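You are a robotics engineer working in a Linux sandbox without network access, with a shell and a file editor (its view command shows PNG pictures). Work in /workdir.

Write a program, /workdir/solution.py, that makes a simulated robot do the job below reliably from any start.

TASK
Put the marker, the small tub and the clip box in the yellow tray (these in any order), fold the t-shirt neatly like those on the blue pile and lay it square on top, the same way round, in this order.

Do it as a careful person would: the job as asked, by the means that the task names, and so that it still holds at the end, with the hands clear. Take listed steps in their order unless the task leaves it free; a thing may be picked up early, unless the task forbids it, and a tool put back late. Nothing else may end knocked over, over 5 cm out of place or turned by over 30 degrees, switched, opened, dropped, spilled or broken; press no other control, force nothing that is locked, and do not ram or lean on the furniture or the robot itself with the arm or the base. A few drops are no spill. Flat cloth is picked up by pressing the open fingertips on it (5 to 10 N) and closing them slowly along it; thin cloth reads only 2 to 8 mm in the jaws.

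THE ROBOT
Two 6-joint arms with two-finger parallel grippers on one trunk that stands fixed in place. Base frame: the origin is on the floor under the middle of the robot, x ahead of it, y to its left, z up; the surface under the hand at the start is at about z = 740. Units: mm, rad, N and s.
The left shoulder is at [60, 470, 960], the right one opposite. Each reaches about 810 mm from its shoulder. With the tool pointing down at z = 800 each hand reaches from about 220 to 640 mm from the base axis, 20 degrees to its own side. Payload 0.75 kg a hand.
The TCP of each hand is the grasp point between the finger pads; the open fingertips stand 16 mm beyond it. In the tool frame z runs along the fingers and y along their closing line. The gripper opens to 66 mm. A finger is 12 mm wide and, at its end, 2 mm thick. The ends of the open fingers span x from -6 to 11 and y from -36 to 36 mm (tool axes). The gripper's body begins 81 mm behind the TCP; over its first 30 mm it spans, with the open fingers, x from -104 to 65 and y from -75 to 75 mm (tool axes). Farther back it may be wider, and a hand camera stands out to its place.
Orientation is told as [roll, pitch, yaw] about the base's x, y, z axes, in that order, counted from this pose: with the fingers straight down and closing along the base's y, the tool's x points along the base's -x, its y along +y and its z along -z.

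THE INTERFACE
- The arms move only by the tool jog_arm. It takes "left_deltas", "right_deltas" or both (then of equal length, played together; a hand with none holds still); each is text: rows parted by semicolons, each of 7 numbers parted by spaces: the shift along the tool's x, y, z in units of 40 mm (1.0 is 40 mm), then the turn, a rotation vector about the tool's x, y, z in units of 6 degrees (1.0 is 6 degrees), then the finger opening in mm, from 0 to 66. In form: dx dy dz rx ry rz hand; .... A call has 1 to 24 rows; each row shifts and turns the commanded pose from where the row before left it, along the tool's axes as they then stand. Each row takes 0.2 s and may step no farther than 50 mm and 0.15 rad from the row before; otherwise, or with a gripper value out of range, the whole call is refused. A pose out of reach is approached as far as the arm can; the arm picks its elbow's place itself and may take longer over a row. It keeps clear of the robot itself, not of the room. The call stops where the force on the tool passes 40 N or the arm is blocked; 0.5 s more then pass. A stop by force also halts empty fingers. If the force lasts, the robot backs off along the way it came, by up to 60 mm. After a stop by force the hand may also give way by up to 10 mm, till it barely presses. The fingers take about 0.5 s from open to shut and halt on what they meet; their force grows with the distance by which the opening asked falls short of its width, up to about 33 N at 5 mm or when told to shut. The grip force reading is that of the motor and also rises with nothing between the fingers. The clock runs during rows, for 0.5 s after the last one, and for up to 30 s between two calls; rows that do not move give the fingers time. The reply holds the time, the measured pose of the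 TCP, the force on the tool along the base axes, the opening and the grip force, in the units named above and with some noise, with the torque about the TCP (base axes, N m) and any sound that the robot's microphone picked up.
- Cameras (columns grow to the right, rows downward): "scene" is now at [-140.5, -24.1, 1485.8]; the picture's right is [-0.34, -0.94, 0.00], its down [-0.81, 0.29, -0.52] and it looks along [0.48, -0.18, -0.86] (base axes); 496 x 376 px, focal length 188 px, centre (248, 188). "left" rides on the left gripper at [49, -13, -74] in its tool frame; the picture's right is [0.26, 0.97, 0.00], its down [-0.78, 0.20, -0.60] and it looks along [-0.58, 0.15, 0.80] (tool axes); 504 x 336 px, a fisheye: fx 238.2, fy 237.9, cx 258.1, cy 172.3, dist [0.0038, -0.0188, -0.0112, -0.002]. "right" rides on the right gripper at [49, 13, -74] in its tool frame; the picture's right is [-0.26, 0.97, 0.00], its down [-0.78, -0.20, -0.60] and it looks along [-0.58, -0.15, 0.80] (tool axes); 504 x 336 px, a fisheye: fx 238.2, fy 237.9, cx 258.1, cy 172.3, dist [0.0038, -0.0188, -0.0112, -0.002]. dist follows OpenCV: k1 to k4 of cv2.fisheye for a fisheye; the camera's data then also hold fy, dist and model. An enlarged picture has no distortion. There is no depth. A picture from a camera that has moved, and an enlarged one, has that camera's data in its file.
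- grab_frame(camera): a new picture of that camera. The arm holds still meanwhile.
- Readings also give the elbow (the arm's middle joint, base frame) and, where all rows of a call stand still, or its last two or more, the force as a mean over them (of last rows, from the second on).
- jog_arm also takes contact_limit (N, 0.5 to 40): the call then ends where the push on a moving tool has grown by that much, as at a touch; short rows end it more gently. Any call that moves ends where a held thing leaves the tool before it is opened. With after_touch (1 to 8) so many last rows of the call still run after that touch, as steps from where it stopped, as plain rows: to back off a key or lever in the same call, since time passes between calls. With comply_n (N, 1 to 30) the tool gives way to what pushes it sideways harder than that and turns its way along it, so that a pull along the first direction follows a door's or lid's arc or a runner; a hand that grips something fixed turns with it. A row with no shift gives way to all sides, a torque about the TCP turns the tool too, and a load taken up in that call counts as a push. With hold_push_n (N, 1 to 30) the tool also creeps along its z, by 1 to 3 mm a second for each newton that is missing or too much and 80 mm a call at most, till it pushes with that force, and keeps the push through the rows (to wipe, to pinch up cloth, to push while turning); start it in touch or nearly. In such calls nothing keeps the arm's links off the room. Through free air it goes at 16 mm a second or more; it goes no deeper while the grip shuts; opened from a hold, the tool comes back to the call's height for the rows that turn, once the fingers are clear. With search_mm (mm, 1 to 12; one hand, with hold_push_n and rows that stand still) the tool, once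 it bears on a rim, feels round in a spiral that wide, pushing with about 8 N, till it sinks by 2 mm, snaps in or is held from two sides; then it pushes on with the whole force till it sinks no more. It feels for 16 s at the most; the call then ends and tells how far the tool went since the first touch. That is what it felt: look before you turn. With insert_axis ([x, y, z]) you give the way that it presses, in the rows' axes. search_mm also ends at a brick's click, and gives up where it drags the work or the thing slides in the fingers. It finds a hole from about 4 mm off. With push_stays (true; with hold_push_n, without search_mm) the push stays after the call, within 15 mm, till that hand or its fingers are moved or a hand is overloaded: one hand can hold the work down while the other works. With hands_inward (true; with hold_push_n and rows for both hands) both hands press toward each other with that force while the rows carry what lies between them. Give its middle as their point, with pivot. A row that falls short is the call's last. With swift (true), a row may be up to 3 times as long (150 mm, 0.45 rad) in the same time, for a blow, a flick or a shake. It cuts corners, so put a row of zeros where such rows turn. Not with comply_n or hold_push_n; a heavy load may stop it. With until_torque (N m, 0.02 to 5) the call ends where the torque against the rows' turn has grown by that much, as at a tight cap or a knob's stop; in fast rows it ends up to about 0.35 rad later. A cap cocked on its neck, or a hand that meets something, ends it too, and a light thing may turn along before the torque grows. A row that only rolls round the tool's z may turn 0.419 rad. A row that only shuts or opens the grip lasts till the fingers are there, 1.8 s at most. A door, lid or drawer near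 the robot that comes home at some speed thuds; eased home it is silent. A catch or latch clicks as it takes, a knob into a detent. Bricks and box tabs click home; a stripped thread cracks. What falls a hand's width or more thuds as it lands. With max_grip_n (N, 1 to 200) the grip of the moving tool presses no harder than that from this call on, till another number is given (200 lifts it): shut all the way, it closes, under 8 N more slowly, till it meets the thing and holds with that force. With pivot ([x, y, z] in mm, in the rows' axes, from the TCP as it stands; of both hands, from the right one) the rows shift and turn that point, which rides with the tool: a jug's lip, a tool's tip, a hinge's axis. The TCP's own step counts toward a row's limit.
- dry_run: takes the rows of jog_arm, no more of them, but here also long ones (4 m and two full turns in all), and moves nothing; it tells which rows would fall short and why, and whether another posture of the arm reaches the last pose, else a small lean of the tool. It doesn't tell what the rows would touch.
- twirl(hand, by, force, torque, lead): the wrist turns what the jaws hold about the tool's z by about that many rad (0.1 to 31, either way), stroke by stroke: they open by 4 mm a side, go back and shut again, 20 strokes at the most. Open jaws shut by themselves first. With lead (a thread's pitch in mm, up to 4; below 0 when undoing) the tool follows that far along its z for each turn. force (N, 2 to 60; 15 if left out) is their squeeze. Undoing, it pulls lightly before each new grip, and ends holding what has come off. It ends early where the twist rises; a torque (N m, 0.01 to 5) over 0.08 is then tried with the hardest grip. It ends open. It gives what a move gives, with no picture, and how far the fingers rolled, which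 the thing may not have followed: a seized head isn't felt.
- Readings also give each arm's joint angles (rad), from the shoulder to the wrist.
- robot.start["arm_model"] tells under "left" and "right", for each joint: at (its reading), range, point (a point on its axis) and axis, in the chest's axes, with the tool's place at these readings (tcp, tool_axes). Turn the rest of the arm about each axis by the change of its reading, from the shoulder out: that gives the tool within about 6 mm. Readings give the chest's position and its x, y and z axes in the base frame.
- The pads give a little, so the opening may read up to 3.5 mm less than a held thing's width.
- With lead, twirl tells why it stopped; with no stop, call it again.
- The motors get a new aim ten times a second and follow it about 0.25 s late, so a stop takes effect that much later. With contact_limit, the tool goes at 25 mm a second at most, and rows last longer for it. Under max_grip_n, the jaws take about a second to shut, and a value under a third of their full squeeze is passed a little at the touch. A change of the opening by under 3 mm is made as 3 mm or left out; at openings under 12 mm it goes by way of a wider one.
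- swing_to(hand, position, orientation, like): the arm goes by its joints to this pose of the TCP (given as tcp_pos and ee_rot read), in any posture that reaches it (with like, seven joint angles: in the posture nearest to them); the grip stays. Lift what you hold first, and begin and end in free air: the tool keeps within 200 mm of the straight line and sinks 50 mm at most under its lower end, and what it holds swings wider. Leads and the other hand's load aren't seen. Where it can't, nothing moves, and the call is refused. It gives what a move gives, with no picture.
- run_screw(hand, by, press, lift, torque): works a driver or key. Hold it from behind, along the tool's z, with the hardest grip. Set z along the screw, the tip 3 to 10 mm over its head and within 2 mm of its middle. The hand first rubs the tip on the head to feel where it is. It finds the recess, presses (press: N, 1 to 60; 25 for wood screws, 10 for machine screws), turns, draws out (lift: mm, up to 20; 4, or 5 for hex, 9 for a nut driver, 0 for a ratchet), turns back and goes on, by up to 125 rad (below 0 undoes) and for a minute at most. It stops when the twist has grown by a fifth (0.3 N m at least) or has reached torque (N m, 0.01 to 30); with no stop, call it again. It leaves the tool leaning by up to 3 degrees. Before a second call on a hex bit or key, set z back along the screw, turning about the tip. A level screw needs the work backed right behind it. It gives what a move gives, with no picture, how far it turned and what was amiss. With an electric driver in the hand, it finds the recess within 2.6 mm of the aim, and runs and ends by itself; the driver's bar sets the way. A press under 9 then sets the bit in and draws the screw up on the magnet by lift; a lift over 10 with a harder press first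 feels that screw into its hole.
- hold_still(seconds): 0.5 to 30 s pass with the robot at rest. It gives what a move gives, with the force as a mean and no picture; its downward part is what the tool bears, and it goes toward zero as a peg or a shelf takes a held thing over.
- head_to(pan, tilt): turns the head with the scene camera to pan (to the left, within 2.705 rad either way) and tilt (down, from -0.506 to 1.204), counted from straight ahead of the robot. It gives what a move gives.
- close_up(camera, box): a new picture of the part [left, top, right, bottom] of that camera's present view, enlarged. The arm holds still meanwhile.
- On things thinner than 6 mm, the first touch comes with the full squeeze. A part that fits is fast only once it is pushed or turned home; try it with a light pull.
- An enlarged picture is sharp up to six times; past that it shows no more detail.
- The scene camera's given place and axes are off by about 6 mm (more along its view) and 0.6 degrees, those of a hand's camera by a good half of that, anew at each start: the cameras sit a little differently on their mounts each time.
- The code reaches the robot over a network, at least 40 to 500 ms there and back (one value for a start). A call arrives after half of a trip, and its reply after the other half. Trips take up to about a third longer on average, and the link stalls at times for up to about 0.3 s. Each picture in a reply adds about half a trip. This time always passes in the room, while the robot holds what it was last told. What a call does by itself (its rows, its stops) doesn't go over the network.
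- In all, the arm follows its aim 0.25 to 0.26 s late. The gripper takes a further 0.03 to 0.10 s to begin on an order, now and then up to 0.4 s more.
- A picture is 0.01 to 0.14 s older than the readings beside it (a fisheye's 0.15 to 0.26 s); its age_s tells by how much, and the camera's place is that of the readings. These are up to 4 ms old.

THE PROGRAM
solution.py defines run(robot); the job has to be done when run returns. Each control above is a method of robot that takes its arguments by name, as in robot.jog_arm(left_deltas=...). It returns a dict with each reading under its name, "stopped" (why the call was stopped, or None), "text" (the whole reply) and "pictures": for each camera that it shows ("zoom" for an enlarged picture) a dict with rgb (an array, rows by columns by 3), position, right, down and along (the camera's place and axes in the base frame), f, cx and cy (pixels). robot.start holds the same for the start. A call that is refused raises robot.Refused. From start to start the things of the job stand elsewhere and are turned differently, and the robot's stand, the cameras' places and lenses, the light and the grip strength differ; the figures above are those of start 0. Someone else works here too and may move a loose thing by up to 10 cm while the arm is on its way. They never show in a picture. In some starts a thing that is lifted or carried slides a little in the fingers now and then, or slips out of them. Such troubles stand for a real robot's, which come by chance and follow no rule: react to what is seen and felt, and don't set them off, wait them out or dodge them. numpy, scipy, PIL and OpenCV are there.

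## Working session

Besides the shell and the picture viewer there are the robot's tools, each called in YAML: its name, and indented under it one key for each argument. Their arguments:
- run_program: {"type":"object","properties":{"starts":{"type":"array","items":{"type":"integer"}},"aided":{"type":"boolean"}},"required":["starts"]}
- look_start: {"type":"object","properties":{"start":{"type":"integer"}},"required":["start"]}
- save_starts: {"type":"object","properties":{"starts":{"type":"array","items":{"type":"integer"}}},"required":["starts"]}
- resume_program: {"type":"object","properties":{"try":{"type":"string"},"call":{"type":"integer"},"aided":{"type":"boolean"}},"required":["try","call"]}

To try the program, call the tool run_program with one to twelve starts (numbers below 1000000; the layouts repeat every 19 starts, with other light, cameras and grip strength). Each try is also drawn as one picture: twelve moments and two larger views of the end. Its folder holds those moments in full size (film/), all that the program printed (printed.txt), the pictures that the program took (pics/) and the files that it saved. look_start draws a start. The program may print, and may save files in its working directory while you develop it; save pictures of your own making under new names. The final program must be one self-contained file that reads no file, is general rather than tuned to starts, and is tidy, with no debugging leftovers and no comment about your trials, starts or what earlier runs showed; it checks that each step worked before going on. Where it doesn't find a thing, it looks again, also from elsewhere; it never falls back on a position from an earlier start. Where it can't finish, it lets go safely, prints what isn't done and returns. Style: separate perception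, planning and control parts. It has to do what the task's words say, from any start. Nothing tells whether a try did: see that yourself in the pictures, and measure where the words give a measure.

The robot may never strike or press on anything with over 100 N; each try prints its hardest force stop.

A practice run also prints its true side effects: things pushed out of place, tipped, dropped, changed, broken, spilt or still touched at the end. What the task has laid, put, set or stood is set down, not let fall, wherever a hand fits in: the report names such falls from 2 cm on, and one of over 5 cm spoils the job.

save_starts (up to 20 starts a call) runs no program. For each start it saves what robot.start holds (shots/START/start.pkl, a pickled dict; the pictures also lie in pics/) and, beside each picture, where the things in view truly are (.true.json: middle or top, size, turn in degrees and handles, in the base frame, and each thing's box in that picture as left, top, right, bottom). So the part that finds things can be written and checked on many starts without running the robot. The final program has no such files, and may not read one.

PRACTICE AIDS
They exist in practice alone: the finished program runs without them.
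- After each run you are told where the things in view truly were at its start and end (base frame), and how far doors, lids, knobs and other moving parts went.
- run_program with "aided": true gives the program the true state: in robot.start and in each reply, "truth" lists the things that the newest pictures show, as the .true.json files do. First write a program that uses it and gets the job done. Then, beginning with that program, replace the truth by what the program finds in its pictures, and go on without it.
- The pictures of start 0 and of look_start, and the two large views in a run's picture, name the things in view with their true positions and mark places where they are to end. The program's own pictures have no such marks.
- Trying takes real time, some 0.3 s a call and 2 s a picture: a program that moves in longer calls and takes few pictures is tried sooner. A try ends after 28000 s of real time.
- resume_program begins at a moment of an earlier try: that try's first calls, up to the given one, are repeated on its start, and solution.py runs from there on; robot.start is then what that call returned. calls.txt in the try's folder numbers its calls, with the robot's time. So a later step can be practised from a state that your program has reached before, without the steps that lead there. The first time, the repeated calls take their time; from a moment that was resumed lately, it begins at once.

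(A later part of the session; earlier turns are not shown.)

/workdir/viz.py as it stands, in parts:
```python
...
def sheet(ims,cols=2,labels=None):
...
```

View /workdir/tmp/a.png

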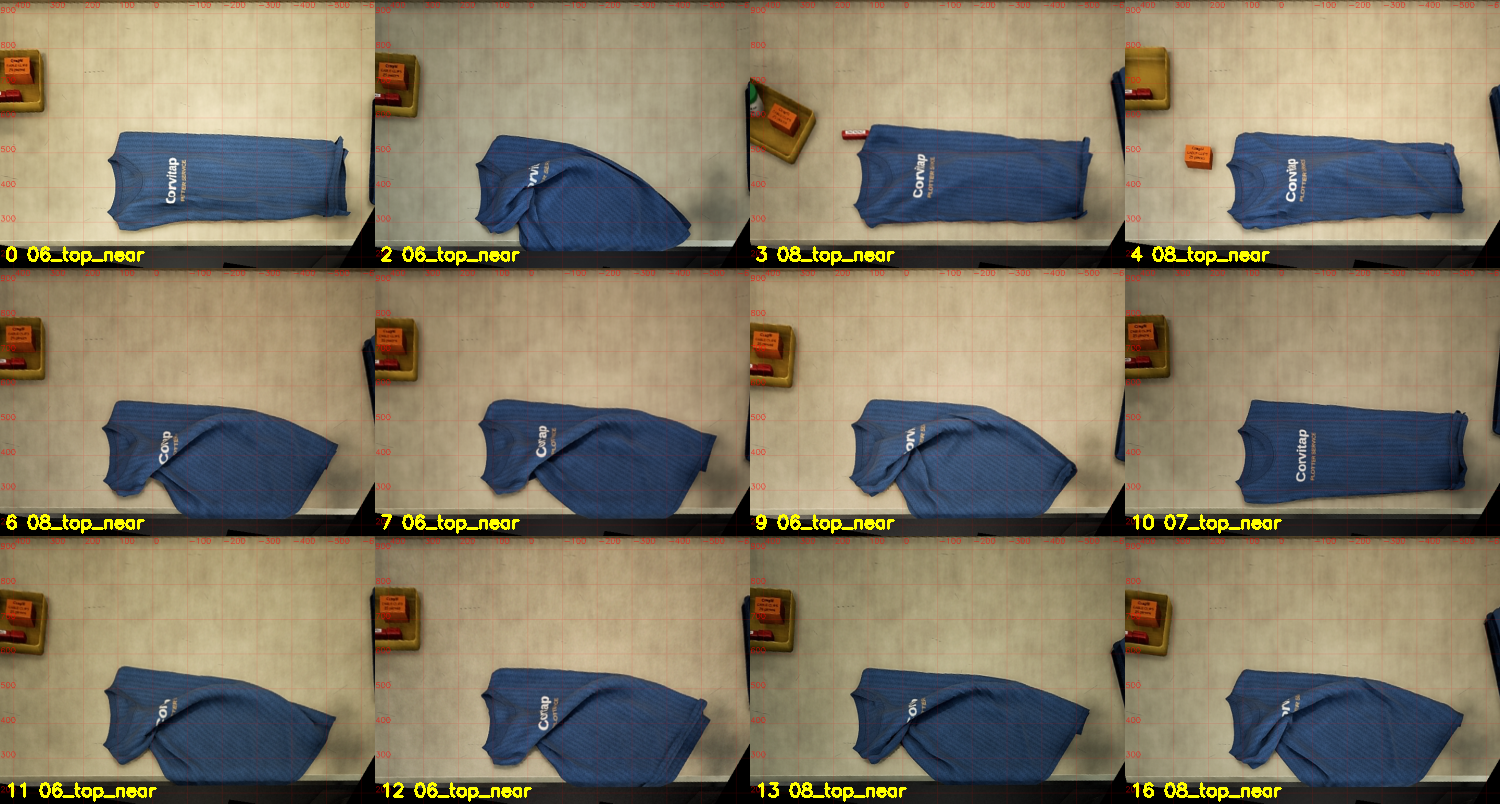

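View /workdir/tmp/b.png

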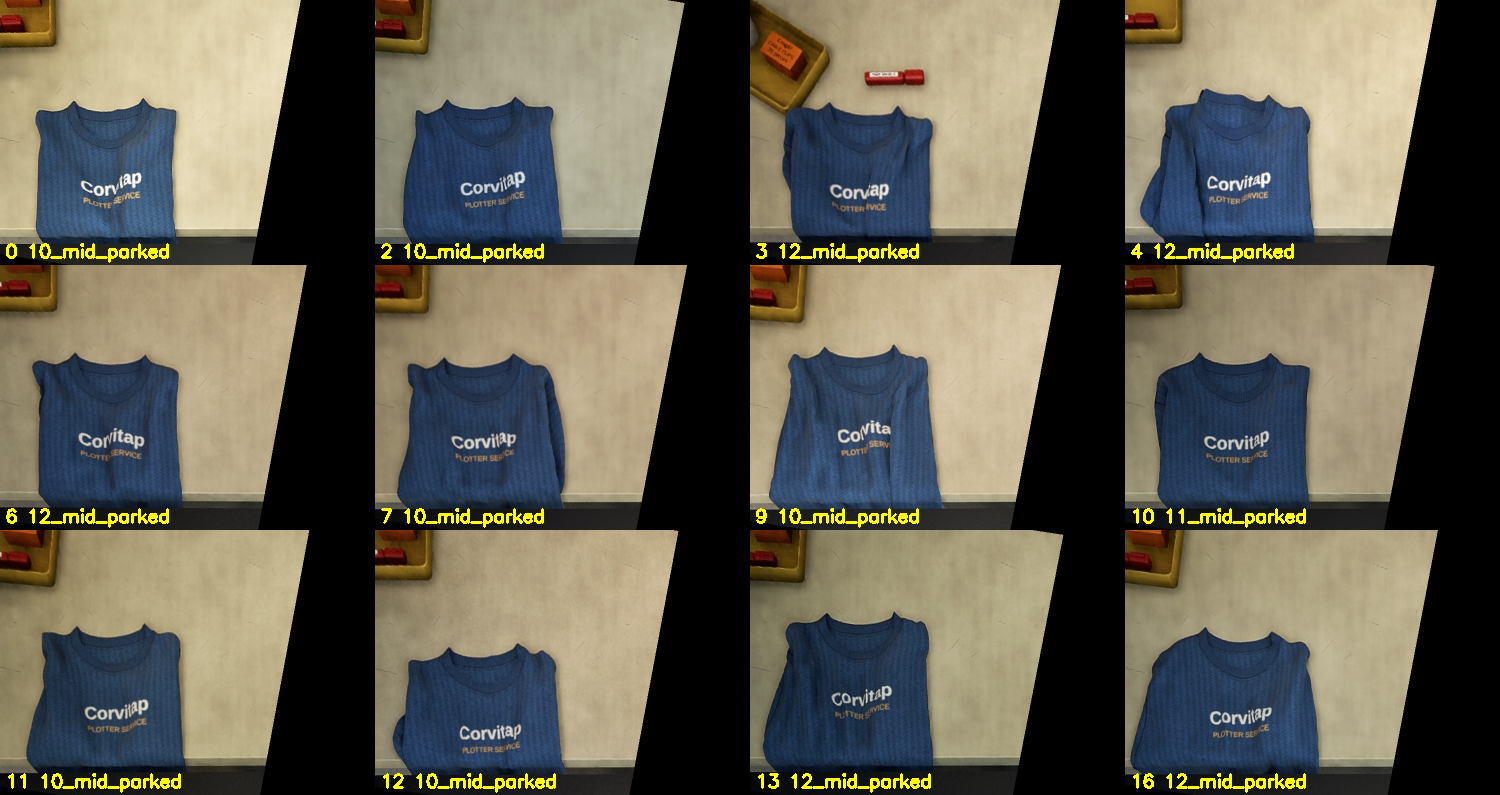

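```bash
cd /workdir; python3 ms.py 013 top_near,hang,top_packet,_packet 4 tmp/a.png; sed -n 714,790p runs/013_start0/solution.py
```

```text
def run(robot):
    v=[0,2,3,4,6,7].index(start_id(robot))
    b=Body(robot); log('cal',b.calibrate(),time.time()-_T0); c=b.calibration
    save('cal',(c.scene,c.arm,c.mount))
    stage1(b); b.park(); note(b,'ready')
    pinch(b,{LEFT:((420,-8),-50),RIGHT:((334,-403),-23)},mode=2,hover=35)
    sp=535; y0=-80
    p=two([(480,680)],y0,sp); p[LEFT].insert(0,(vec(430,40,950),-50)); p[RIGHT].insert(0,(vec(350,-400,950),0))
    b.move(p,speed=400)
    b.move(two([(300,560),(205,540),(215,260),(300,100)],y0,sp))
    b.move(pair([(720,200,100,620,-310,70),(735,200,25,660,-305,20)]))
    letgo(b); b.park(); c=cloth(b,'B1')
    neck=find(c,NECK); hem=find(c,FAR_HEM)
    pinch(b,{LEFT:(neck.place((-143,64)),neck.angle-180),RIGHT:(hem.place((-143,655)),hem.angle-180)},mode=2,op=[56,56,44][v%3])
    y0=-90; sp=605
    b.move(two([(480,200),(215,400),(215,250),(300,110),(540,60),(590,15)],y0,sp,-90,-90))
    release(b,(0,0)); b.park(); c=cloth(b,'far')
    neck=find(c,FOLDED_NECK); hem=find(c,FAR_FOLD_HEM)
    P={LEFT:neck.place((143,64)),RIGHT:hem.place((143,655))}
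    pinch(b,{LEFT:(P[LEFT],neck.angle-180),RIGHT:(P[RIGHT],hem.angle-180)},mode=2,op=[56,56,44][v%3])
    top=[240,190][v%2]; d=unit(P[LEFT]-P[RIGHT]); m=(P[LEFT]+P[RIGHT])/2; a=toward(heading(d)-90)
    b.move({h:[(at(m+SIDE[h]*d*300+a*x,z),) for x,z in ((40,80),(top-25,top))] for h in HANDS},speed=200)
    snap(b,'lift',(450,-90,850),450)
    b.move({h:[(at(m+SIDE[h]*d*300+a*x,z),) for x,z in ((70,90),(5,15))] for h in HANDS},speed=150)
    release(b,(0,0)); b.park(); c=cloth(b,'near')
    neck=find(c,FOLDED_NECK); hem=find(c,FAR_FOLD_HEM)
    mid=neck.origin+372*unit(hem.place((0,681))-neck.origin); fr=Frame(mid,heading(neck.origin-mid))
    pinch(b,{LEFT:(fr.place((118,0)),fr.angle-90-10),RIGHT:(fr.place((-118,0)),fr.angle-90)},mode=2,op=[56,66][v//3],push=[10,15][v//3])
    def line(c,ang,z,half=120): f=Frame(c,ang); return {h:(at(f.place((SIDE[h]*half,0)),z),ang-90) for h in HANDS}
    def go(rows,**k): L=[line(*r) for r in rows]; b.move({h:[l[h] for l in L] for h in HANDS},**k)
    go([(mid,fr.angle,60),(mid+vec(20,60),fr.angle,330),((470,20),60,420),((530,80),30,420),((620,130),0,410)],speed=200)
    snap(b,'hang',(620,130,950),400)
    go([((620,130),0,375),((330,130),0,80),((262,130),0,20)],speed=150)
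    release(b,(0,0),op=50); b.park(); cloth(b,'packet'); snap(b,'packet',(440,130,750),300)
```

View /workdir/tmp/a.png

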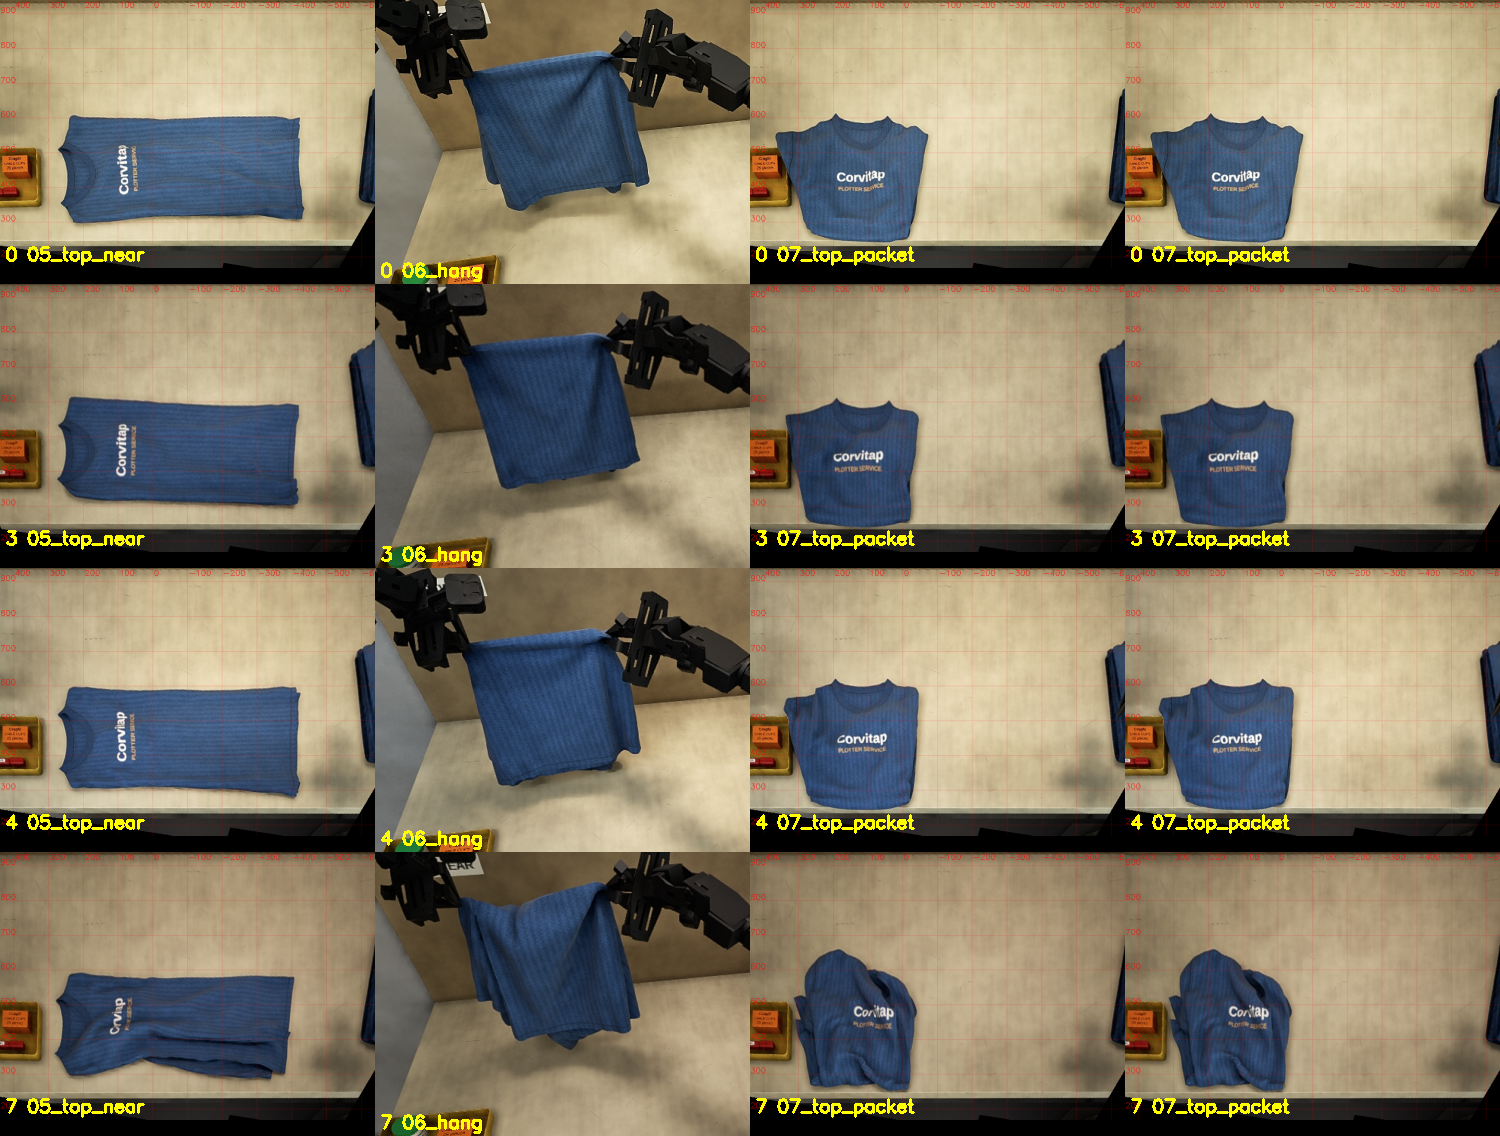

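```bash
cd /workdir; python3 - <<'E'
import glob,cv2,re,numpy as np
from viz import sheet
ims=[];lab=[]
for d in sorted(glob.glob('runs/021*'),key=lambda d:int(re.findall(r'start(\d+)',d)[0])):
    f=sorted(glob.glob(d+'/m*_top.png'))
    im=cv2.imread(f[3]); ims.append(cv2.resize(im[60:,:640],None,fx=.75,fy=.75,interpolation=cv2.INTER_AREA)); lab.append(d[9:])
cv2.imwrite('tmp/a.png',sheet(ims,4,lab))
E
ls runs/021_start4/film; for s in 2 6 13; do grep -A22 'Folding.lay_on_pile' runs/021_start$s/log.txt | cut -c1-330; done
```

```text
00_0s.png
01_20s.png
02_43s.png
03_60s.png
04_83s.png
05_107s.png
06_134s.png
07_174s.png
08_224s.png
09_269s.png
10_340s.png
11_409s.png
## Folding.lay_on_pile () call 189 t 233.6 real 970
## Folding.see_folded () call 189 t 233.6 real 970
## Folding.see (12, 180) call 189 t 233.6 real 970
=> see (<<run_path>.Cloth object at 0x7fc6fc31cd60>, F(236,205;181.5))
=> see_folded (F(236,205;181.5), 372.0)
## Folding.pinch ({left:([579.   78.2], -178.5), right:([326.9  79.5], 13.5)}, {left:2.6, right:5.0}, {right:[18.   0.5]}) call 191 t 233.6 real 971
  #192 t=237.3 r=975 n=8 {'swift': True} L[535. 148. 874.] e[0. 0. 0.] a[0. 0. 0.] F[ 5. -6. -0.] w56.0 R[329. -18. 882.] e[0. 0. 0.] a[0. 0. 0.] F[4. 6. 1.] w56.0 stopped in row 8 (left hand): the arm was blocked (arm near the other arm); the commanded pose is now the measured one left hand out of reach, approached as far as th
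  #193 t=238.8 r=976 n=4 {} L[582.  80. 793.] e[ 3.  2. 25.] a[-1. -1.  0.] F[-7.  8.  0.] w56.0 R[329.  77. 794.] e[ 2. -2. 26.] a[ 1. -0.  0.] F[-4. -9.  1.] w56.0 
  #194 t=239.8 r=982 n=1 {} L[580.  75. 769.] e[ 1. -3.  1.] a[-0. -0.  0.] F[-7.  8.  1.] w56.0 R[326.  82. 768.] e[-1.  3. -0.] a[ 0. -0.  0.] F[ -4. -10.   1.] w56.0 
  #195 t=240.6 r=992 n=1 {} L[578.  76. 764.] e[-1. -2. -4.] a[-0.  0. -0.] F[ 3. -4.  0.] w56.0 
  #196 t=241.7 r=1005 n=2 {} L[581.  75. 750.] e[ 2. -3.  8.] a[-0. -1. -0.] F[-0. -2.  4.] w56.0 R[327.  85. 750.] e[-0.  5.  8.] a[ 1. -0.  0.] F[-2. -8.  8.] w56.0 
  #197 t=243.0 r=1025 n=3 {'hold_push_n': 10, 'insert_axis': [-0.09202675060118852, -0.09957180853365194, 0.9907656287211143]} L[583.  74. 750.] e[ 4. -4.  8.] a[-0. -1. -0.] F[-7.  6. 11.] w56.0 R[327.  86. 749.] e[0. 6. 7.] a[ 1. -1.  0.] F[ -5. -10.  12.] w56.3 
  #198 t=245.7 r=1073 n=2 {'max_grip_n': 200, 'hold_push_n': 10, 'insert_axis': [-0.09202675060118852, -0.09957180853365194, 0.9907656287211143]} L[585.  75. 744.] e[ 2.  1. -6.] a[-1. -1. -0.] F[-8.  6. 12.] w2.2 R[333.  87. 749.] e[ 6.  1. -1.] a[ 1. -1.  0.] F[ 0. -4. 16.] w9.5 
  #199 t=247.2 r=1102 n=4 {} L[576.  84. 763.] e[ -9.   9. -35.] a[ 2.  2. -0.] F[-1.  0. -3.] w2.2 R[327.  73. 771.] e[ -6. -14. -33.] a[-2.  1. -0.] F[ 5. 12. -2.] w9.0 
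  #202 t=251.7 r=1163 n=2 {} L[582.  78. 794.] e[-4.  3. -5.] a[ 2.  2. -0.] F[ 4. -4.  0.] w62.4 
  #204 t=252.6 r=1178 n=1 {} L[581.  78. 789.] e[0. 0. 0.] a[0. 0. 0.] F[ 2. -3.  1.] w62.4  left hand out of reach, approached as far as the arm can: row 1 (row 1: the arm would meet the other arm; short by 22.0 mm and 0.0 rad)
  #206 t=253.7 r=1192 n=3 {} L[580.  79. 788.] e[0. 0. 0.] a[0. 0. 0.] F[-2.  3.  0.] w62.4  left hand out of reach, approached as far as the arm can: row 1 (row 1: the arm would meet the other arm; short by 12.0 mm and 0.0 rad)
  #207 t=254.7 r=1203 n=3 {'hold_push_n': 12, 'insert_axis': [-0.39436890785390716, -0.1701141930698213, 0.9030693903761327]} L[580.  79. 788.] e[ 0. -0. -0.] a[ 0.  0. -0.] F[-1.  2.  1.] w62.4  left hand out of reach, approached as far as the arm can: row 1 (row 1: the arm would meet the robot's body; short by 0.0 mm and 0.0 r
  #208 t=260.6 r=1278 n=2 {'max_grip_n': 200, 'hold_push_n': 12, 'insert_axis': [-0.39436890785390716, -0.1701141930698213, 0.9030693903761327]} L[580.  78. 786.] e[-0. -1. -2.] a[-0. -0. -0.] F[-4.  4.  1.] w0.0 
  #209 t=262.1 r=1298 n=4 {} L[577.  81. 824.] e[ -3.   3. -18.] a[ 1.  1. -0.] F[ 8. -7. -1.] w0.0 
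  #211 t=264.5 r=1327 n=2 {} L[576.  82. 828.] e[ -4.   4. -13.] a[2. 2. 0.] F[-6.  5. -1.] w61.9 
  #213 t=265.6 r=1344 n=2 {} L[578.  80. 792.] e[0. 0. 0.] a[0. 0. 0.] F[ 2. -2.  2.] w61.9  left hand out of reach, approached as far as the arm can: row 2 (row 2: the arm would meet the other arm; short by 22.0 mm and 0.0 rad)
  #215 t=266.8 r=1358 n=3 {} L[578.  79. 791.] e[0. 0. 0.] a[0. 0. 0.] F[ 2. -2.  2.] w61.9  left hand out of reach, approached as far as the arm can: row 1 (row 1: the arm would meet the other arm; short by 14.0 mm and 0.0 rad)
--
!! Folding lay_on_pile Mishap('the t-shirt is not in both hands')
## Folding.put_down () call 219 t 271.7 real 1419
  #220 t=272.8 r=1431 n=1 {} L[572.  84. 817.] e[ -6.   5. -27.] a[2. 2. 0.] F[ 7. -7. -1.] w40.0 
  #221 t=274.3 r=1449 n=3 {} L[577.  80. 942.] e[ -0.   1. -25.] a[ 2.  2. -0.] F[ 4. -3. -1.] w40.0 
  #222 t=275.8 r=1474 n=3 {} R[447.  86. 799.] e[-5. -1. -5.] a[-2.  1. -0.] F[3. 4. 1.] w9.0 
  #223 t=276.9 r=1490 n=2 {} R[445.  83. 805.] e[ -7.  -5. -30.] a[-4.  2.  0.] F[ 7. 11. -2.] w9.0 
  #224 t=278.2 r=1505 n=2 {} R[444.  81. 805.] e[ -8.  -6. -30.] a[-4.  2.  0.] F[ 4. 10. -2.] w39.8 
  #226 t=279.1 r=1517 n=3 {} R[446.  82. 831.] e[0. 0. 0.] a[0. 0. 0.] F[ 6. 11. -2.] w39.8  right hand out of reach, approached as far as the arm can: row 1 (row 1: the arm would meet the other arm; short by 22.0 mm and 0.017 rad)
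=> put_down None
  #227 t=280.1 r=1524 n=7 {'swift': True} L[576.  81. 942.] e[0. 0. 0.] a[0. 0. 0.] F[1. 0. 1.] w40.0 R[446.  81. 831.] e[0. 0. 0.] a[0. 0. 0.] F[-3. -5.  0.] w39.8 stopped in row 1 (left hand): the arm was blocked (arm near the other arm); the commanded pose is now the measured one left hand out of reach, approached as far as t
## Pile.put_back () call 229 t 285.1 real 1530
## Pile.find ([ 422.5 -151.6]) call 229 t 285.1 real 1530
=> find F(423,-152;-15.9)
PILE [([427.0, -154.0, 769.0], -18.0), ([441.0, -146.0, 749.0], -20.0)]
## Pile.push (left, (F(342,20;-15.9), F(330,-6;-12.0), F(320,-32;-8.0), F(312,-59;-4.1), F(306,-87;-0.1), F(302,-114;3.8), F(300,-143;7.8))) call 230 t 285.1 real 1532
  #231 t=287.2 r=1533 n=5 {'swift': True} L[355.  77. 914.] e[-0.  8. -6.] a[1. 1. 1.] F[-3.  3.  0.] w66.1 
  #232 t=288.5 r=1536 n=3 {} L[350.  67. 784.] e[-3.  6. -1.] a[ 1.  1. -0.] F[-3.  4.  1.] w66.1 
  #233 t=289.3 r=1544 n=1 {} L[354.  61. 783.] e[ 1.  0. -2.] a[ 0. -0.  0.] F[-4.  4.  1.] w66.1 
  #234 t=290.6 r=1556 n=2 {} L[354.  60. 750.] e[ 2.  1. -0.] a[-0. -0.  0.] F[-4.  4.  2.] w66.1 
  #235 t=294.1 r=1579 n=14 {} L[ 302. -140.  748.] e[ 3.  1. -2.] a[ 0. -0.  0.] F[-4.  9.  2.] w65.8 
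  #236 t=295.8 r=1581 n=5 {} L[291. -99. 904.] e[ -3.  -3. -26.] a[ 2.  1. -0.] F[-1. -0. -3.] w66.1 
=> push None
## Pile.find ([ 442.9 -267.4]) call 236 t 295.8 real 1581
## Folding.lay_on_pile () call 167 t 198.5 real 958
## Folding.see_folded () call 167 t 198.5 real 958
## Folding.see (12, 180) call 167 t 198.5 real 958
=> see (<<run_path>.Cloth object at 0x7f89789a8d60>, F(237,210;180.3))
=> see_folded (F(237,210;180.3), 370.0)
## Folding.pinch ({left:([576.2  75.7], -179.7), right:([322.1  82.3], 12.3)}, {left:2.6, right:5.0}, {right:[18.   0.1]}) call 169 t 198.5 real 960
  #170 t=201.8 r=963 n=8 {'swift': True} L[549. 124. 869.] e[0. 0. 0.] a[0. 0. 0.] F[ 6. -6. -1.] w56.0 R[328.  19. 872.] e[0. 0. 0.] a[0. 0. 0.] F[ 3.  6. -1.] w56.0 stopped in row 8 (left hand): the arm was blocked (arm near the other arm); the commanded pose is now the measured one
  #171 t=203.0 r=965 n=3 {} L[579.  77. 798.] e[ 3.  2. 30.] a[-1. -1.  0.] F[-7.  6.  0.] w56.0 R[326.  83. 794.] e[ 4.  1. 26.] a[ 2. -0. -0.] F[-3. -8.  0.] w56.0 
  #172 t=203.8 r=968 n=1 {} L[578.  74. 769.] e[ 2. -1.  1.] a[-0. -0.  0.] F[-8.  7.  1.] w56.0 R[323.  84. 769.] e[0. 1. 1.] a[ 0. -0.  0.] F[-3. -9.  0.] w56.0 
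  #173 t=204.9 r=981 n=2 {} L[579.  74. 748.] e[ 3. -2.  6.] a[ 0. -0.  0.] F[-7.  7.  7.] w56.0 R[322.  85. 749.] e[0. 2. 7.] a[0. 0. 0.] F[-3. -8.  5.] w56.0 
  #174 t=206.1 r=1000 n=3 {'hold_push_n': 10, 'insert_axis': [-0.0974053071386359, -0.0625664646637204, 0.9932762166504221]} L[582.  70. 748.] e[ 6. -5.  6.] a[-0. -1. -0.] F[-9.  7.  9.] w56.0 R[324.  89. 749.] e[2. 6. 7.] a[ 1. -0.  0.] F[-4. -9.  9.] w56.0 
  #175 t=211.9 r=1093 n=2 {'max_grip_n': 200, 'hold_push_n': 10, 'insert_axis': [-0.0974053071386359, -0.0625664646637204, 0.9932762166504221]} L[587.  68. 743.] e[ 5. -2. -4.] a[-1. -1. -0.] F[-9.  6. 12.] w0.0 R[330.  91. 749.] e[6. 3. 0.] a[ 1. -1.  0.] F[ -4. -10.  12.] w6.1 
  #176 t=213.3 r=1116 n=4 {} L[578.  76. 764.] e[ -9.   8. -34.] a[1. 1. 0.] F[ 9. -7. -2.] w0.0 R[325.  78. 769.] e[ -5. -13. -35.] a[-1.  1. -0.] F[ 4. 11. -3.] w6.1 
  #179 t=217.7 r=1175 n=2 {} L[584.  71. 797.] e[-3.  2. -2.] a[2. 2. 0.] F[-4.  4.  0.] w62.1 
  #181 t=218.5 r=1189 n=1 {} L[577.  77. 771.] e[0. 0. 0.] a[0. 0. 0.] F[ 8. -8. -1.] w62.1  left hand out of reach, approached as far as the arm can: row 1 (row 1: the arm would meet the other arm; short by 23.0 mm and 0.0 rad)
  #183 t=219.5 r=1203 n=2 {} L[577.  77. 771.] e[0. 0. 0.] a[0. 0. 0.] F[ 8. -8. -2.] w62.1  left hand out of reach, approached as far as the arm can: row 1 (row 1: the arm would meet the other arm; short by 11.0 mm and 0.0 rad)
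  #184 t=220.4 r=1216 n=3 {'hold_push_n': 12, 'insert_axis': [-0.4226882638793911, -0.08141222092125092, 0.9026110346452096]} L[577.  77. 771.] e[0. 0. 0.] a[-0.  0. -0.] F[ 8. -8. -1.] w62.1  left hand out of reach, approached as far as the arm can: row 1 (row 1: the arm would meet the robot's body; short by 0.0 mm and 0.0 rad)
  #185 t=221.8 r=1238 n=2 {'max_grip_n': 200, 'hold_push_n': 12, 'insert_axis': [-0.4226882638793911, -0.08141222092125092, 0.9026110346452096]} L[577.  77. 771.] e[-0. -0. -0.] a[-0.  0. -0.] F[ 6. -6. -1.] w0.0  left hand out of reach, approached as far as the arm can: row 2 (row 2: the arm would meet the robot's body; short b
  #186 t=223.3 r=1260 n=4 {} L[574.  80. 817.] e[-3.  3. -9.] a[1. 1. 0.] F[ 2. -3. -3.] w0.0 
  #188 t=225.6 r=1290 n=2 {} L[574.  80. 822.] e[-3.  2. -4.] a[1. 1. 0.] F[-7.  8. -1.] w62.1 
  #190 t=226.7 r=1306 n=2 {} L[575.  78. 789.] e[0. 0. 0.] a[0. 0. 0.] F[ 2. -1.  2.] w62.1  left hand out of reach, approached as far as the arm can: row 2 (row 2: the arm would meet the other arm; short by 17.0 mm and 0.0 rad)
  #192 t=227.6 r=1319 n=3 {} L[575.  78. 788.] e[0. 0. 0.] a[0. 0. 0.] F[ 1. -1.  2.] w62.1  left hand out of reach, approached as far as the arm can: row 1 (row 1: the arm would meet the other arm; short by 13.0 mm and 0.0 rad)
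  #193 t=228.5 r=1330 n=3 {'hold_push_n': 12, 'insert_axis': [-0.414726233070129, -0.0708136859454911, 0.9071866243977997]} L[575.  78. 787.] e[-0.  0. -1.] a[ 0.  0. -0.] F[ 3. -2.  2.] w62.1  left hand out of reach, approached as far as the arm can: row 1 (row 1: the arm would meet the robot's body; short by 0.0 mm and 0.0 rad
--
!! Folding lay_on_pile Mishap('the t-shirt is not in both hands')
## Folding.put_down () call 196 t 232.2 real 1379
  #197 t=233.2 r=1392 n=1 {} L[567.  85. 808.] e[ -6.   5. -28.] a[2. 2. 0.] F[ 3. -3. -2.] w40.0 
  #198 t=234.4 r=1408 n=3 {} L[573.  80. 938.] e[ -0.   1. -30.] a[2. 3. 0.] F[ 0.  1. -2.] w40.0 
  #199 t=235.8 r=1431 n=3 {} R[447.  88. 800.] e[-5. -3. -3.] a[-3.  1. -0.] F[-5. -8.  0.] w6.1 
  #200 t=236.6 r=1445 n=1 {} R[446.  85. 802.] e[ -6.  -6. -31.] a[-4.  2. -0.] F[ 4. 10. -2.] w6.1 
  #201 t=238.0 r=1467 n=2 {} R[445.  84. 803.] e[ -7.  -7. -30.] a[-5.  2. -0.] F[ 2.  3. -2.] w40.0 
  #203 t=238.8 r=1481 n=3 {} R[445.  84. 810.] e[0. 0. 0.] a[0. 0. 0.] F[-1. -0. -3.] w40.0  right hand out of reach, approached as far as the arm can: row 1 (row 1: the arm would meet the other arm; short by 37.0 mm and 0.017 rad)
=> put_down None
  #204 t=241.4 r=1509 n=7 {'swift': True} L[343. 480. 971.] e[ 3. -0. -9.] a[ 0.  1. -1.] F[ 5.  0. -0.] w40.0 R[ 342. -484.  974.] e[ 2. -4. -6.] a[ 3. -0.  0.] F[ 0.  1. -2.] w40.0 
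## Pile.put_back () call 204 t 241.4 real 1509
## Pile.find ([ 428.2 -159.3]) call 204 t 241.4 real 1509
=> find F(428,-159;-17.5)
PILE [([429.0, -159.0, 769.0], -18.0), ([444.0, -151.0, 749.0], -20.0)]
## Pile.push (left, (F(352,15;-17.5), F(340,-9;-13.8), F(330,-33;-10.1), F(322,-58;-6.4), F(315,-84;-2.7), F(310,-110;1.0), F(306,-136;4.7))) call 205 t 241.4 real 1511
  #206 t=243.2 r=1513 n=5 {'swift': True} L[364.  73. 919.] e[-3. 10. -1.] a[1. 1. 1.] F[-4.  4. -1.] w65.9 
  #207 t=244.5 r=1516 n=3 {} L[365.  60. 789.] e[0. 5. 4.] a[ 0.  0. -0.] F[ 1. -1.  1.] w65.9 
  #208 t=245.4 r=1533 n=1 {} L[361.  57. 779.] e[-3.  2. -6.] a[ 1.  1. -0.] F[-3.  3.  2.] w65.9 
  #209 t=246.2 r=1547 n=1 {} L[363.  55. 781.] e[-2. -0. -4.] a[0. 0. 0.] F[-4.  3.  1.] w65.9 
  #210 t=247.2 r=1564 n=2 {} L[363.  53. 751.] e[-1. -0.  1.] a[-0. -0.  0.] F[-4.  3.  2.] w65.9 
  #211 t=250.8 r=1630 n=14 {} L[ 309. -135.  749.] e[ 3. -1. -1.] a[ 0. -0.  0.] F[-4. 10.  2.] w65.9 
  #212 t=252.4 r=1643 n=5 {} L[302. -92. 901.] e[ -0.  -3. -29.] a[ 2.  1. -0.] F[-0.  1. -3.] w65.9 
=> push None
## Folding.lay_on_pile () call 202 t 256.2 real 1023
## Folding.see_folded () call 202 t 256.2 real 1023
## Folding.see (12, 180) call 202 t 256.2 real 1023
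=> see (<<run_path>.Cloth object at 0x7f3bc8b08d60>, F(243,194;183.4))
=> see_folded (F(243,194;183.4), 370.0)
## Folding.pinch ({left:([588.5  78.5], -176.6), right:([334.5  71.5], 15.4)}, {left:2.6, right:5.0}, {right:[18.   1.1]}) call 204 t 256.2 real 1025
  #207 t=259.8 r=1028 n=8 {'swift': True} L[580.  91. 870.] e[0. 0. 0.] a[0. 0. 0.] F[-6.  6. -0.] w56.1 R[335.  55. 869.] e[0. 0. 0.] a[0. 0. 0.] F[-4. -8. -0.] w55.9  left hand out of reach, approached as far as the arm can: row 8 (row 8: the arm would meet the other arm; short by 11.0 mm and 0.07 rad) right hand out of reach,
  #209 t=261.1 r=1030 n=3 {} L[581.  90. 861.] e[0. 0. 0.] a[0. 0. 0.] F[-4.  6.  1.] w56.1 R[337.  63. 844.] e[ 3. -8. 76.] a[ 1. -0. -0.] F[1. 2. 2.] w55.9  left hand out of reach, approached as far as the arm can: row 1 (row 1: the arm would meet the other arm; short by 23.0 mm and 0.0 rad)
  #210 t=262.2 r=1031 n=1 {} R[334.  65. 809.] e[-0. -7. 41.] a[-1.  0.  0.] F[-4. -7.  1.] w55.9 
  #211 t=263.1 r=1031 n=1 {} R[335.  68. 808.] e[ 1. -4. 40.] a[ 0. -0.  0.] F[2. 4. 2.] w55.9 
  #213 t=264.8 r=1036 n=6 {} L[586.  83. 787.] e[0. 0. 0.] a[0. 0. 0.] F[-5.  6.  2.] w56.1 R[335.  69. 791.] e[ 1. -2. 49.] a[ 1. -0.  0.] F[-0.  1.  2.] w55.9  left hand out of reach, approached as far as the arm can: row 5 (row 5: the arm would meet the other arm; short by 19.0 mm and 0.0 rad)
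  #214 t=266.3 r=1046 n=3 {'hold_push_n': 10, 'insert_axis': [-0.1784655443671114, -0.0010082400578754287, 0.9839456447562619]} L[589.  81. 776.] e[  3.  -3. -11.] a[-0. -0. -0.] F[-7.  6.  1.] w56.1 R[337.  67. 775.] e[ 3. -4. 33.] a[ 0. -0.  0.] F[-5. -9.  1.] w55.9 
  #215 t=267.7 r=1060 n=3 {'hold_push_n': 10, 'insert_axis': [-0.1784655443671114, -0.0010082400578754287, 0.9839456447562619]} L[594.  81. 764.] e[  5.   0. -12.] a[-0.  0. -0.] F[-6.  6.  2.] w56.1 R[341.  69. 763.] e[  4.   2. -12.] a[ 0. -0.  0.] F[-5. -9.  1.] w55.9 
  #216 t=269.0 r=1077 n=3 {'hold_push_n': 10, 'insert_axis': [-0.1784655443671114, -0.0010082400578754287, 0.9839456447562619]} L[599.  81. 754.] e[  6.   0. -11.] a[ 0. -0. -0.] F[-6.  6.  2.] w56.1 R[345.  69. 752.] e[  4.   0. -11.] a[ 0. -0.  0.] F[-5. -9.  2.] w55.9 
  #217 t=275.0 r=1170 n=2 {'max_grip_n': 200, 'hold_push_n': 10, 'insert_axis': [-0.1784655443671114, -0.0010082400578754287, 0.9839456447562619]} L[617.  71. 747.] e[ 17. -10.  -7.] a[-2. -2. -1.] F[-6.  4.  5.] w0.0 R[355.  74. 746.] e[ 9.  5. -5.] a[ 1.  0. -1.] F[ 6.  8. 13.] w3.6  left hand out of reach, approached as far a
  #218 t=276.5 r=1191 n=4 {} L[610.  83. 763.] e[ -6.  12. -38.] a[ 1.  1. -0.] F[ 8. -7. -2.] w0.0 R[350.  64. 770.] e[ -5.  -9. -32.] a[-2.  1.  1.] F[ 3.  8. -4.] w3.6 
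  #221 t=279.2 r=1225 n=2 {} L[614.  84. 776.] e[ 4.  1. 13.] a[-1. -1.  0.] F[ 5. -3. -1.] w61.7 R[350.  66. 780.] e[ -4.  -8. -21.] a[-2.  1. -0.] F[-0.  1. -3.] w62.4 
  #222 t=280.1 r=1228 n=1 {} L[590.  82. 772.] e[1. 3. 4.] a[ 0.  0. -0.] F[ 7. -8. -2.] w61.7 R[351.  71. 771.] e[-2. -1.  3.] a[-1.  0. -0.] F[1. 3. 1.] w62.4 
  #223 t=281.0 r=1237 n=1 {} L[588.  80. 773.] e[-0.  1.  5.] a[ 0. -0.  0.] F[ 2. -3. -2.] w61.7 R[352.  72. 766.] e[-0. -1. -2.] a[-0.  0.  0.] F[-0.  1.  2.] w62.4 
  #224 t=281.9 r=1247 n=1 {} L[589.  78. 773.] e[ 0. -1.  5.] a[-0. -0.  0.] F[-2.  2. -1.] w61.7 
  #225 t=283.2 r=1266 n=2 {} L[592.  74. 762.] e[ 3. -5. 20.] a[-1. -1. -0.] F[-6.  7.  1.] w61.7 R[355.  74. 747.] e[2. 1. 5.] a[ 0. -0.  0.] F[-0.  2.  5.] w60.2 
  #226 t=284.4 r=1287 n=3 {'hold_push_n': 12, 'insert_axis': [-0.18054409583494305, -0.001791296326448461, 0.9835652594640872]} L[597.  71. 750.] e[ 8. -8.  8.] a[-1. -1. -0.] F[-7.  6.  3.] w61.7 R[356.  76. 747.] e[4. 3. 5.] a[ 0. -1.  0.] F[ -6. -10.  13.] w61.6 
  #227 t=285.7 r=1308 n=3 {'hold_push_n': 12, 'insert_axis': [-0.18054409583494305, -0.001791296326448461, 0.9835652594640872]} L[606.  65. 750.] e[ 9. -6. -0.] a[-3. -2. -0.] F[-7.  6.  3.] w61.7 R[357.  76. 746.] e[ 0. -0. -1.] a[ 1. -0. -1.] F[ -6. -11.  12.] w61.6 
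--
!! Folding lay_on_pile Mishap('the t-shirt is not in both hands')
## Folding.put_down () call 241 t 300.3 real 1565
  #242 t=301.6 r=1578 n=1 {} L[587.  83. 821.] e[ 0. -0.  2.] a[-0. -0. -0.] F[ 1. -1. -3.] w40.0 
  #243 t=302.9 r=1595 n=3 {} L[591.  94. 894.] e[  4.  10. -44.] a[4. 3. 1.] F[14. -6. -9.] w40.0 
  #244 t=303.7 r=1604 n=3 {} R[348.  78. 802.] e[0. 0. 0.] a[0. 0. 0.] F[ -4. -10.  -1.] w6.4 stopped in row 1 (left hand): the arm was blocked (hand on the other arm); the commanded pose is now the measured one
  #245 t=304.6 r=1615 n=1 {} R[347.  73. 812.] e[ -1.  -5. -18.] a[-2.  1. -1.] F[-0. -0. -4.] w6.4 
  #246 t=305.9 r=1632 n=2 {} R[348.  74. 817.] e[ -0.  -4. -13.] a[-2.  0. -1.] F[ 0.  0. -2.] w40.5 
  #248 t=309.0 r=1641 n=3 {} R[349.  75. 967.] e[ 1. -2. -3.] a[-1.  1. -1.] F[ -4. -10.  -3.] w40.5 
=> put_down None
  #249 t=311.3 r=1643 n=8 {'swift': True} L[345. 482. 962.] e[  5.   2. -18.] a[ 3.  2. -0.] F[4. 0. 0.] w40.0 R[ 340. -480.  972.] e[ 0. -0. -8.] a[-1.  1.  0.] F[ 5. -0.  1.] w40.5 
## Pile.put_back () call 249 t 311.3 real 1643
## Pile.find ([ 427.4 -152.6]) call 249 t 311.3 real 1643
=> find F(428,-152;-15.4)
PILE [([427.0, -150.0, 769.0], -16.0), ([440.0, -156.0, 749.0], -18.0)]
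## Pile.push (left, (F(356,16;-15.4), F(344,-9;-11.7), F(334,-34;-7.9), F(326,-60;-4.2), F(319,-87;-0.4), F(314,-113;3.3), F(311,-140;7.1))) call 250 t 311.3 real 1645
  #251 t=313.4 r=1647 n=5 {'swift': True} L[371.  79. 888.] e[  2.  15. -32.] a[4. 2. 1.] F[-4.  3.  0.] w65.9 
  #252 t=314.7 r=1652 n=3 {} L[370.  72. 759.] e[  3.  16. -26.] a[3. 1. 1.] F[1. 0. 2.] w65.9 
  #253 t=315.5 r=1664 n=1 {} L[363.  61. 762.] e[ -4.   5. -23.] a[ 2.  2. -0.] F[-0.  1. -2.] w65.9 
  #254 t=316.4 r=1676 n=1 {} L[365.  60. 765.] e[ -2.   4. -20.] a[ 1.  1. -0.] F[ 5. -5. -2.] w65.9 
  #255 t=317.5 r=1691 n=2 {} L[368.  58. 753.] e[2. 3. 3.] a[-1. -1.  0.] F[-5.  5.  8.] w65.7 
  #256 t=318.4 r=1706 n=1 {} L[370.  54. 752.] e[3. 0. 2.] a[-0. -0.  0.] F[-4.  6.  9.] w65.7 
  #257 t=321.9 r=1770 n=14 {} L[ 321. -138.  752.] e[10.  0.  2.] a[-1. -0.  1.] F[-3. 10. 11.] w65.9 
  #258 t=323.6 r=1797 n=5 {} L[ 308. -100.  891.] e[  2.  -6. -39.] a[ 3.  1. -0.] F[ 1. -1. -2.] w65.9 
```

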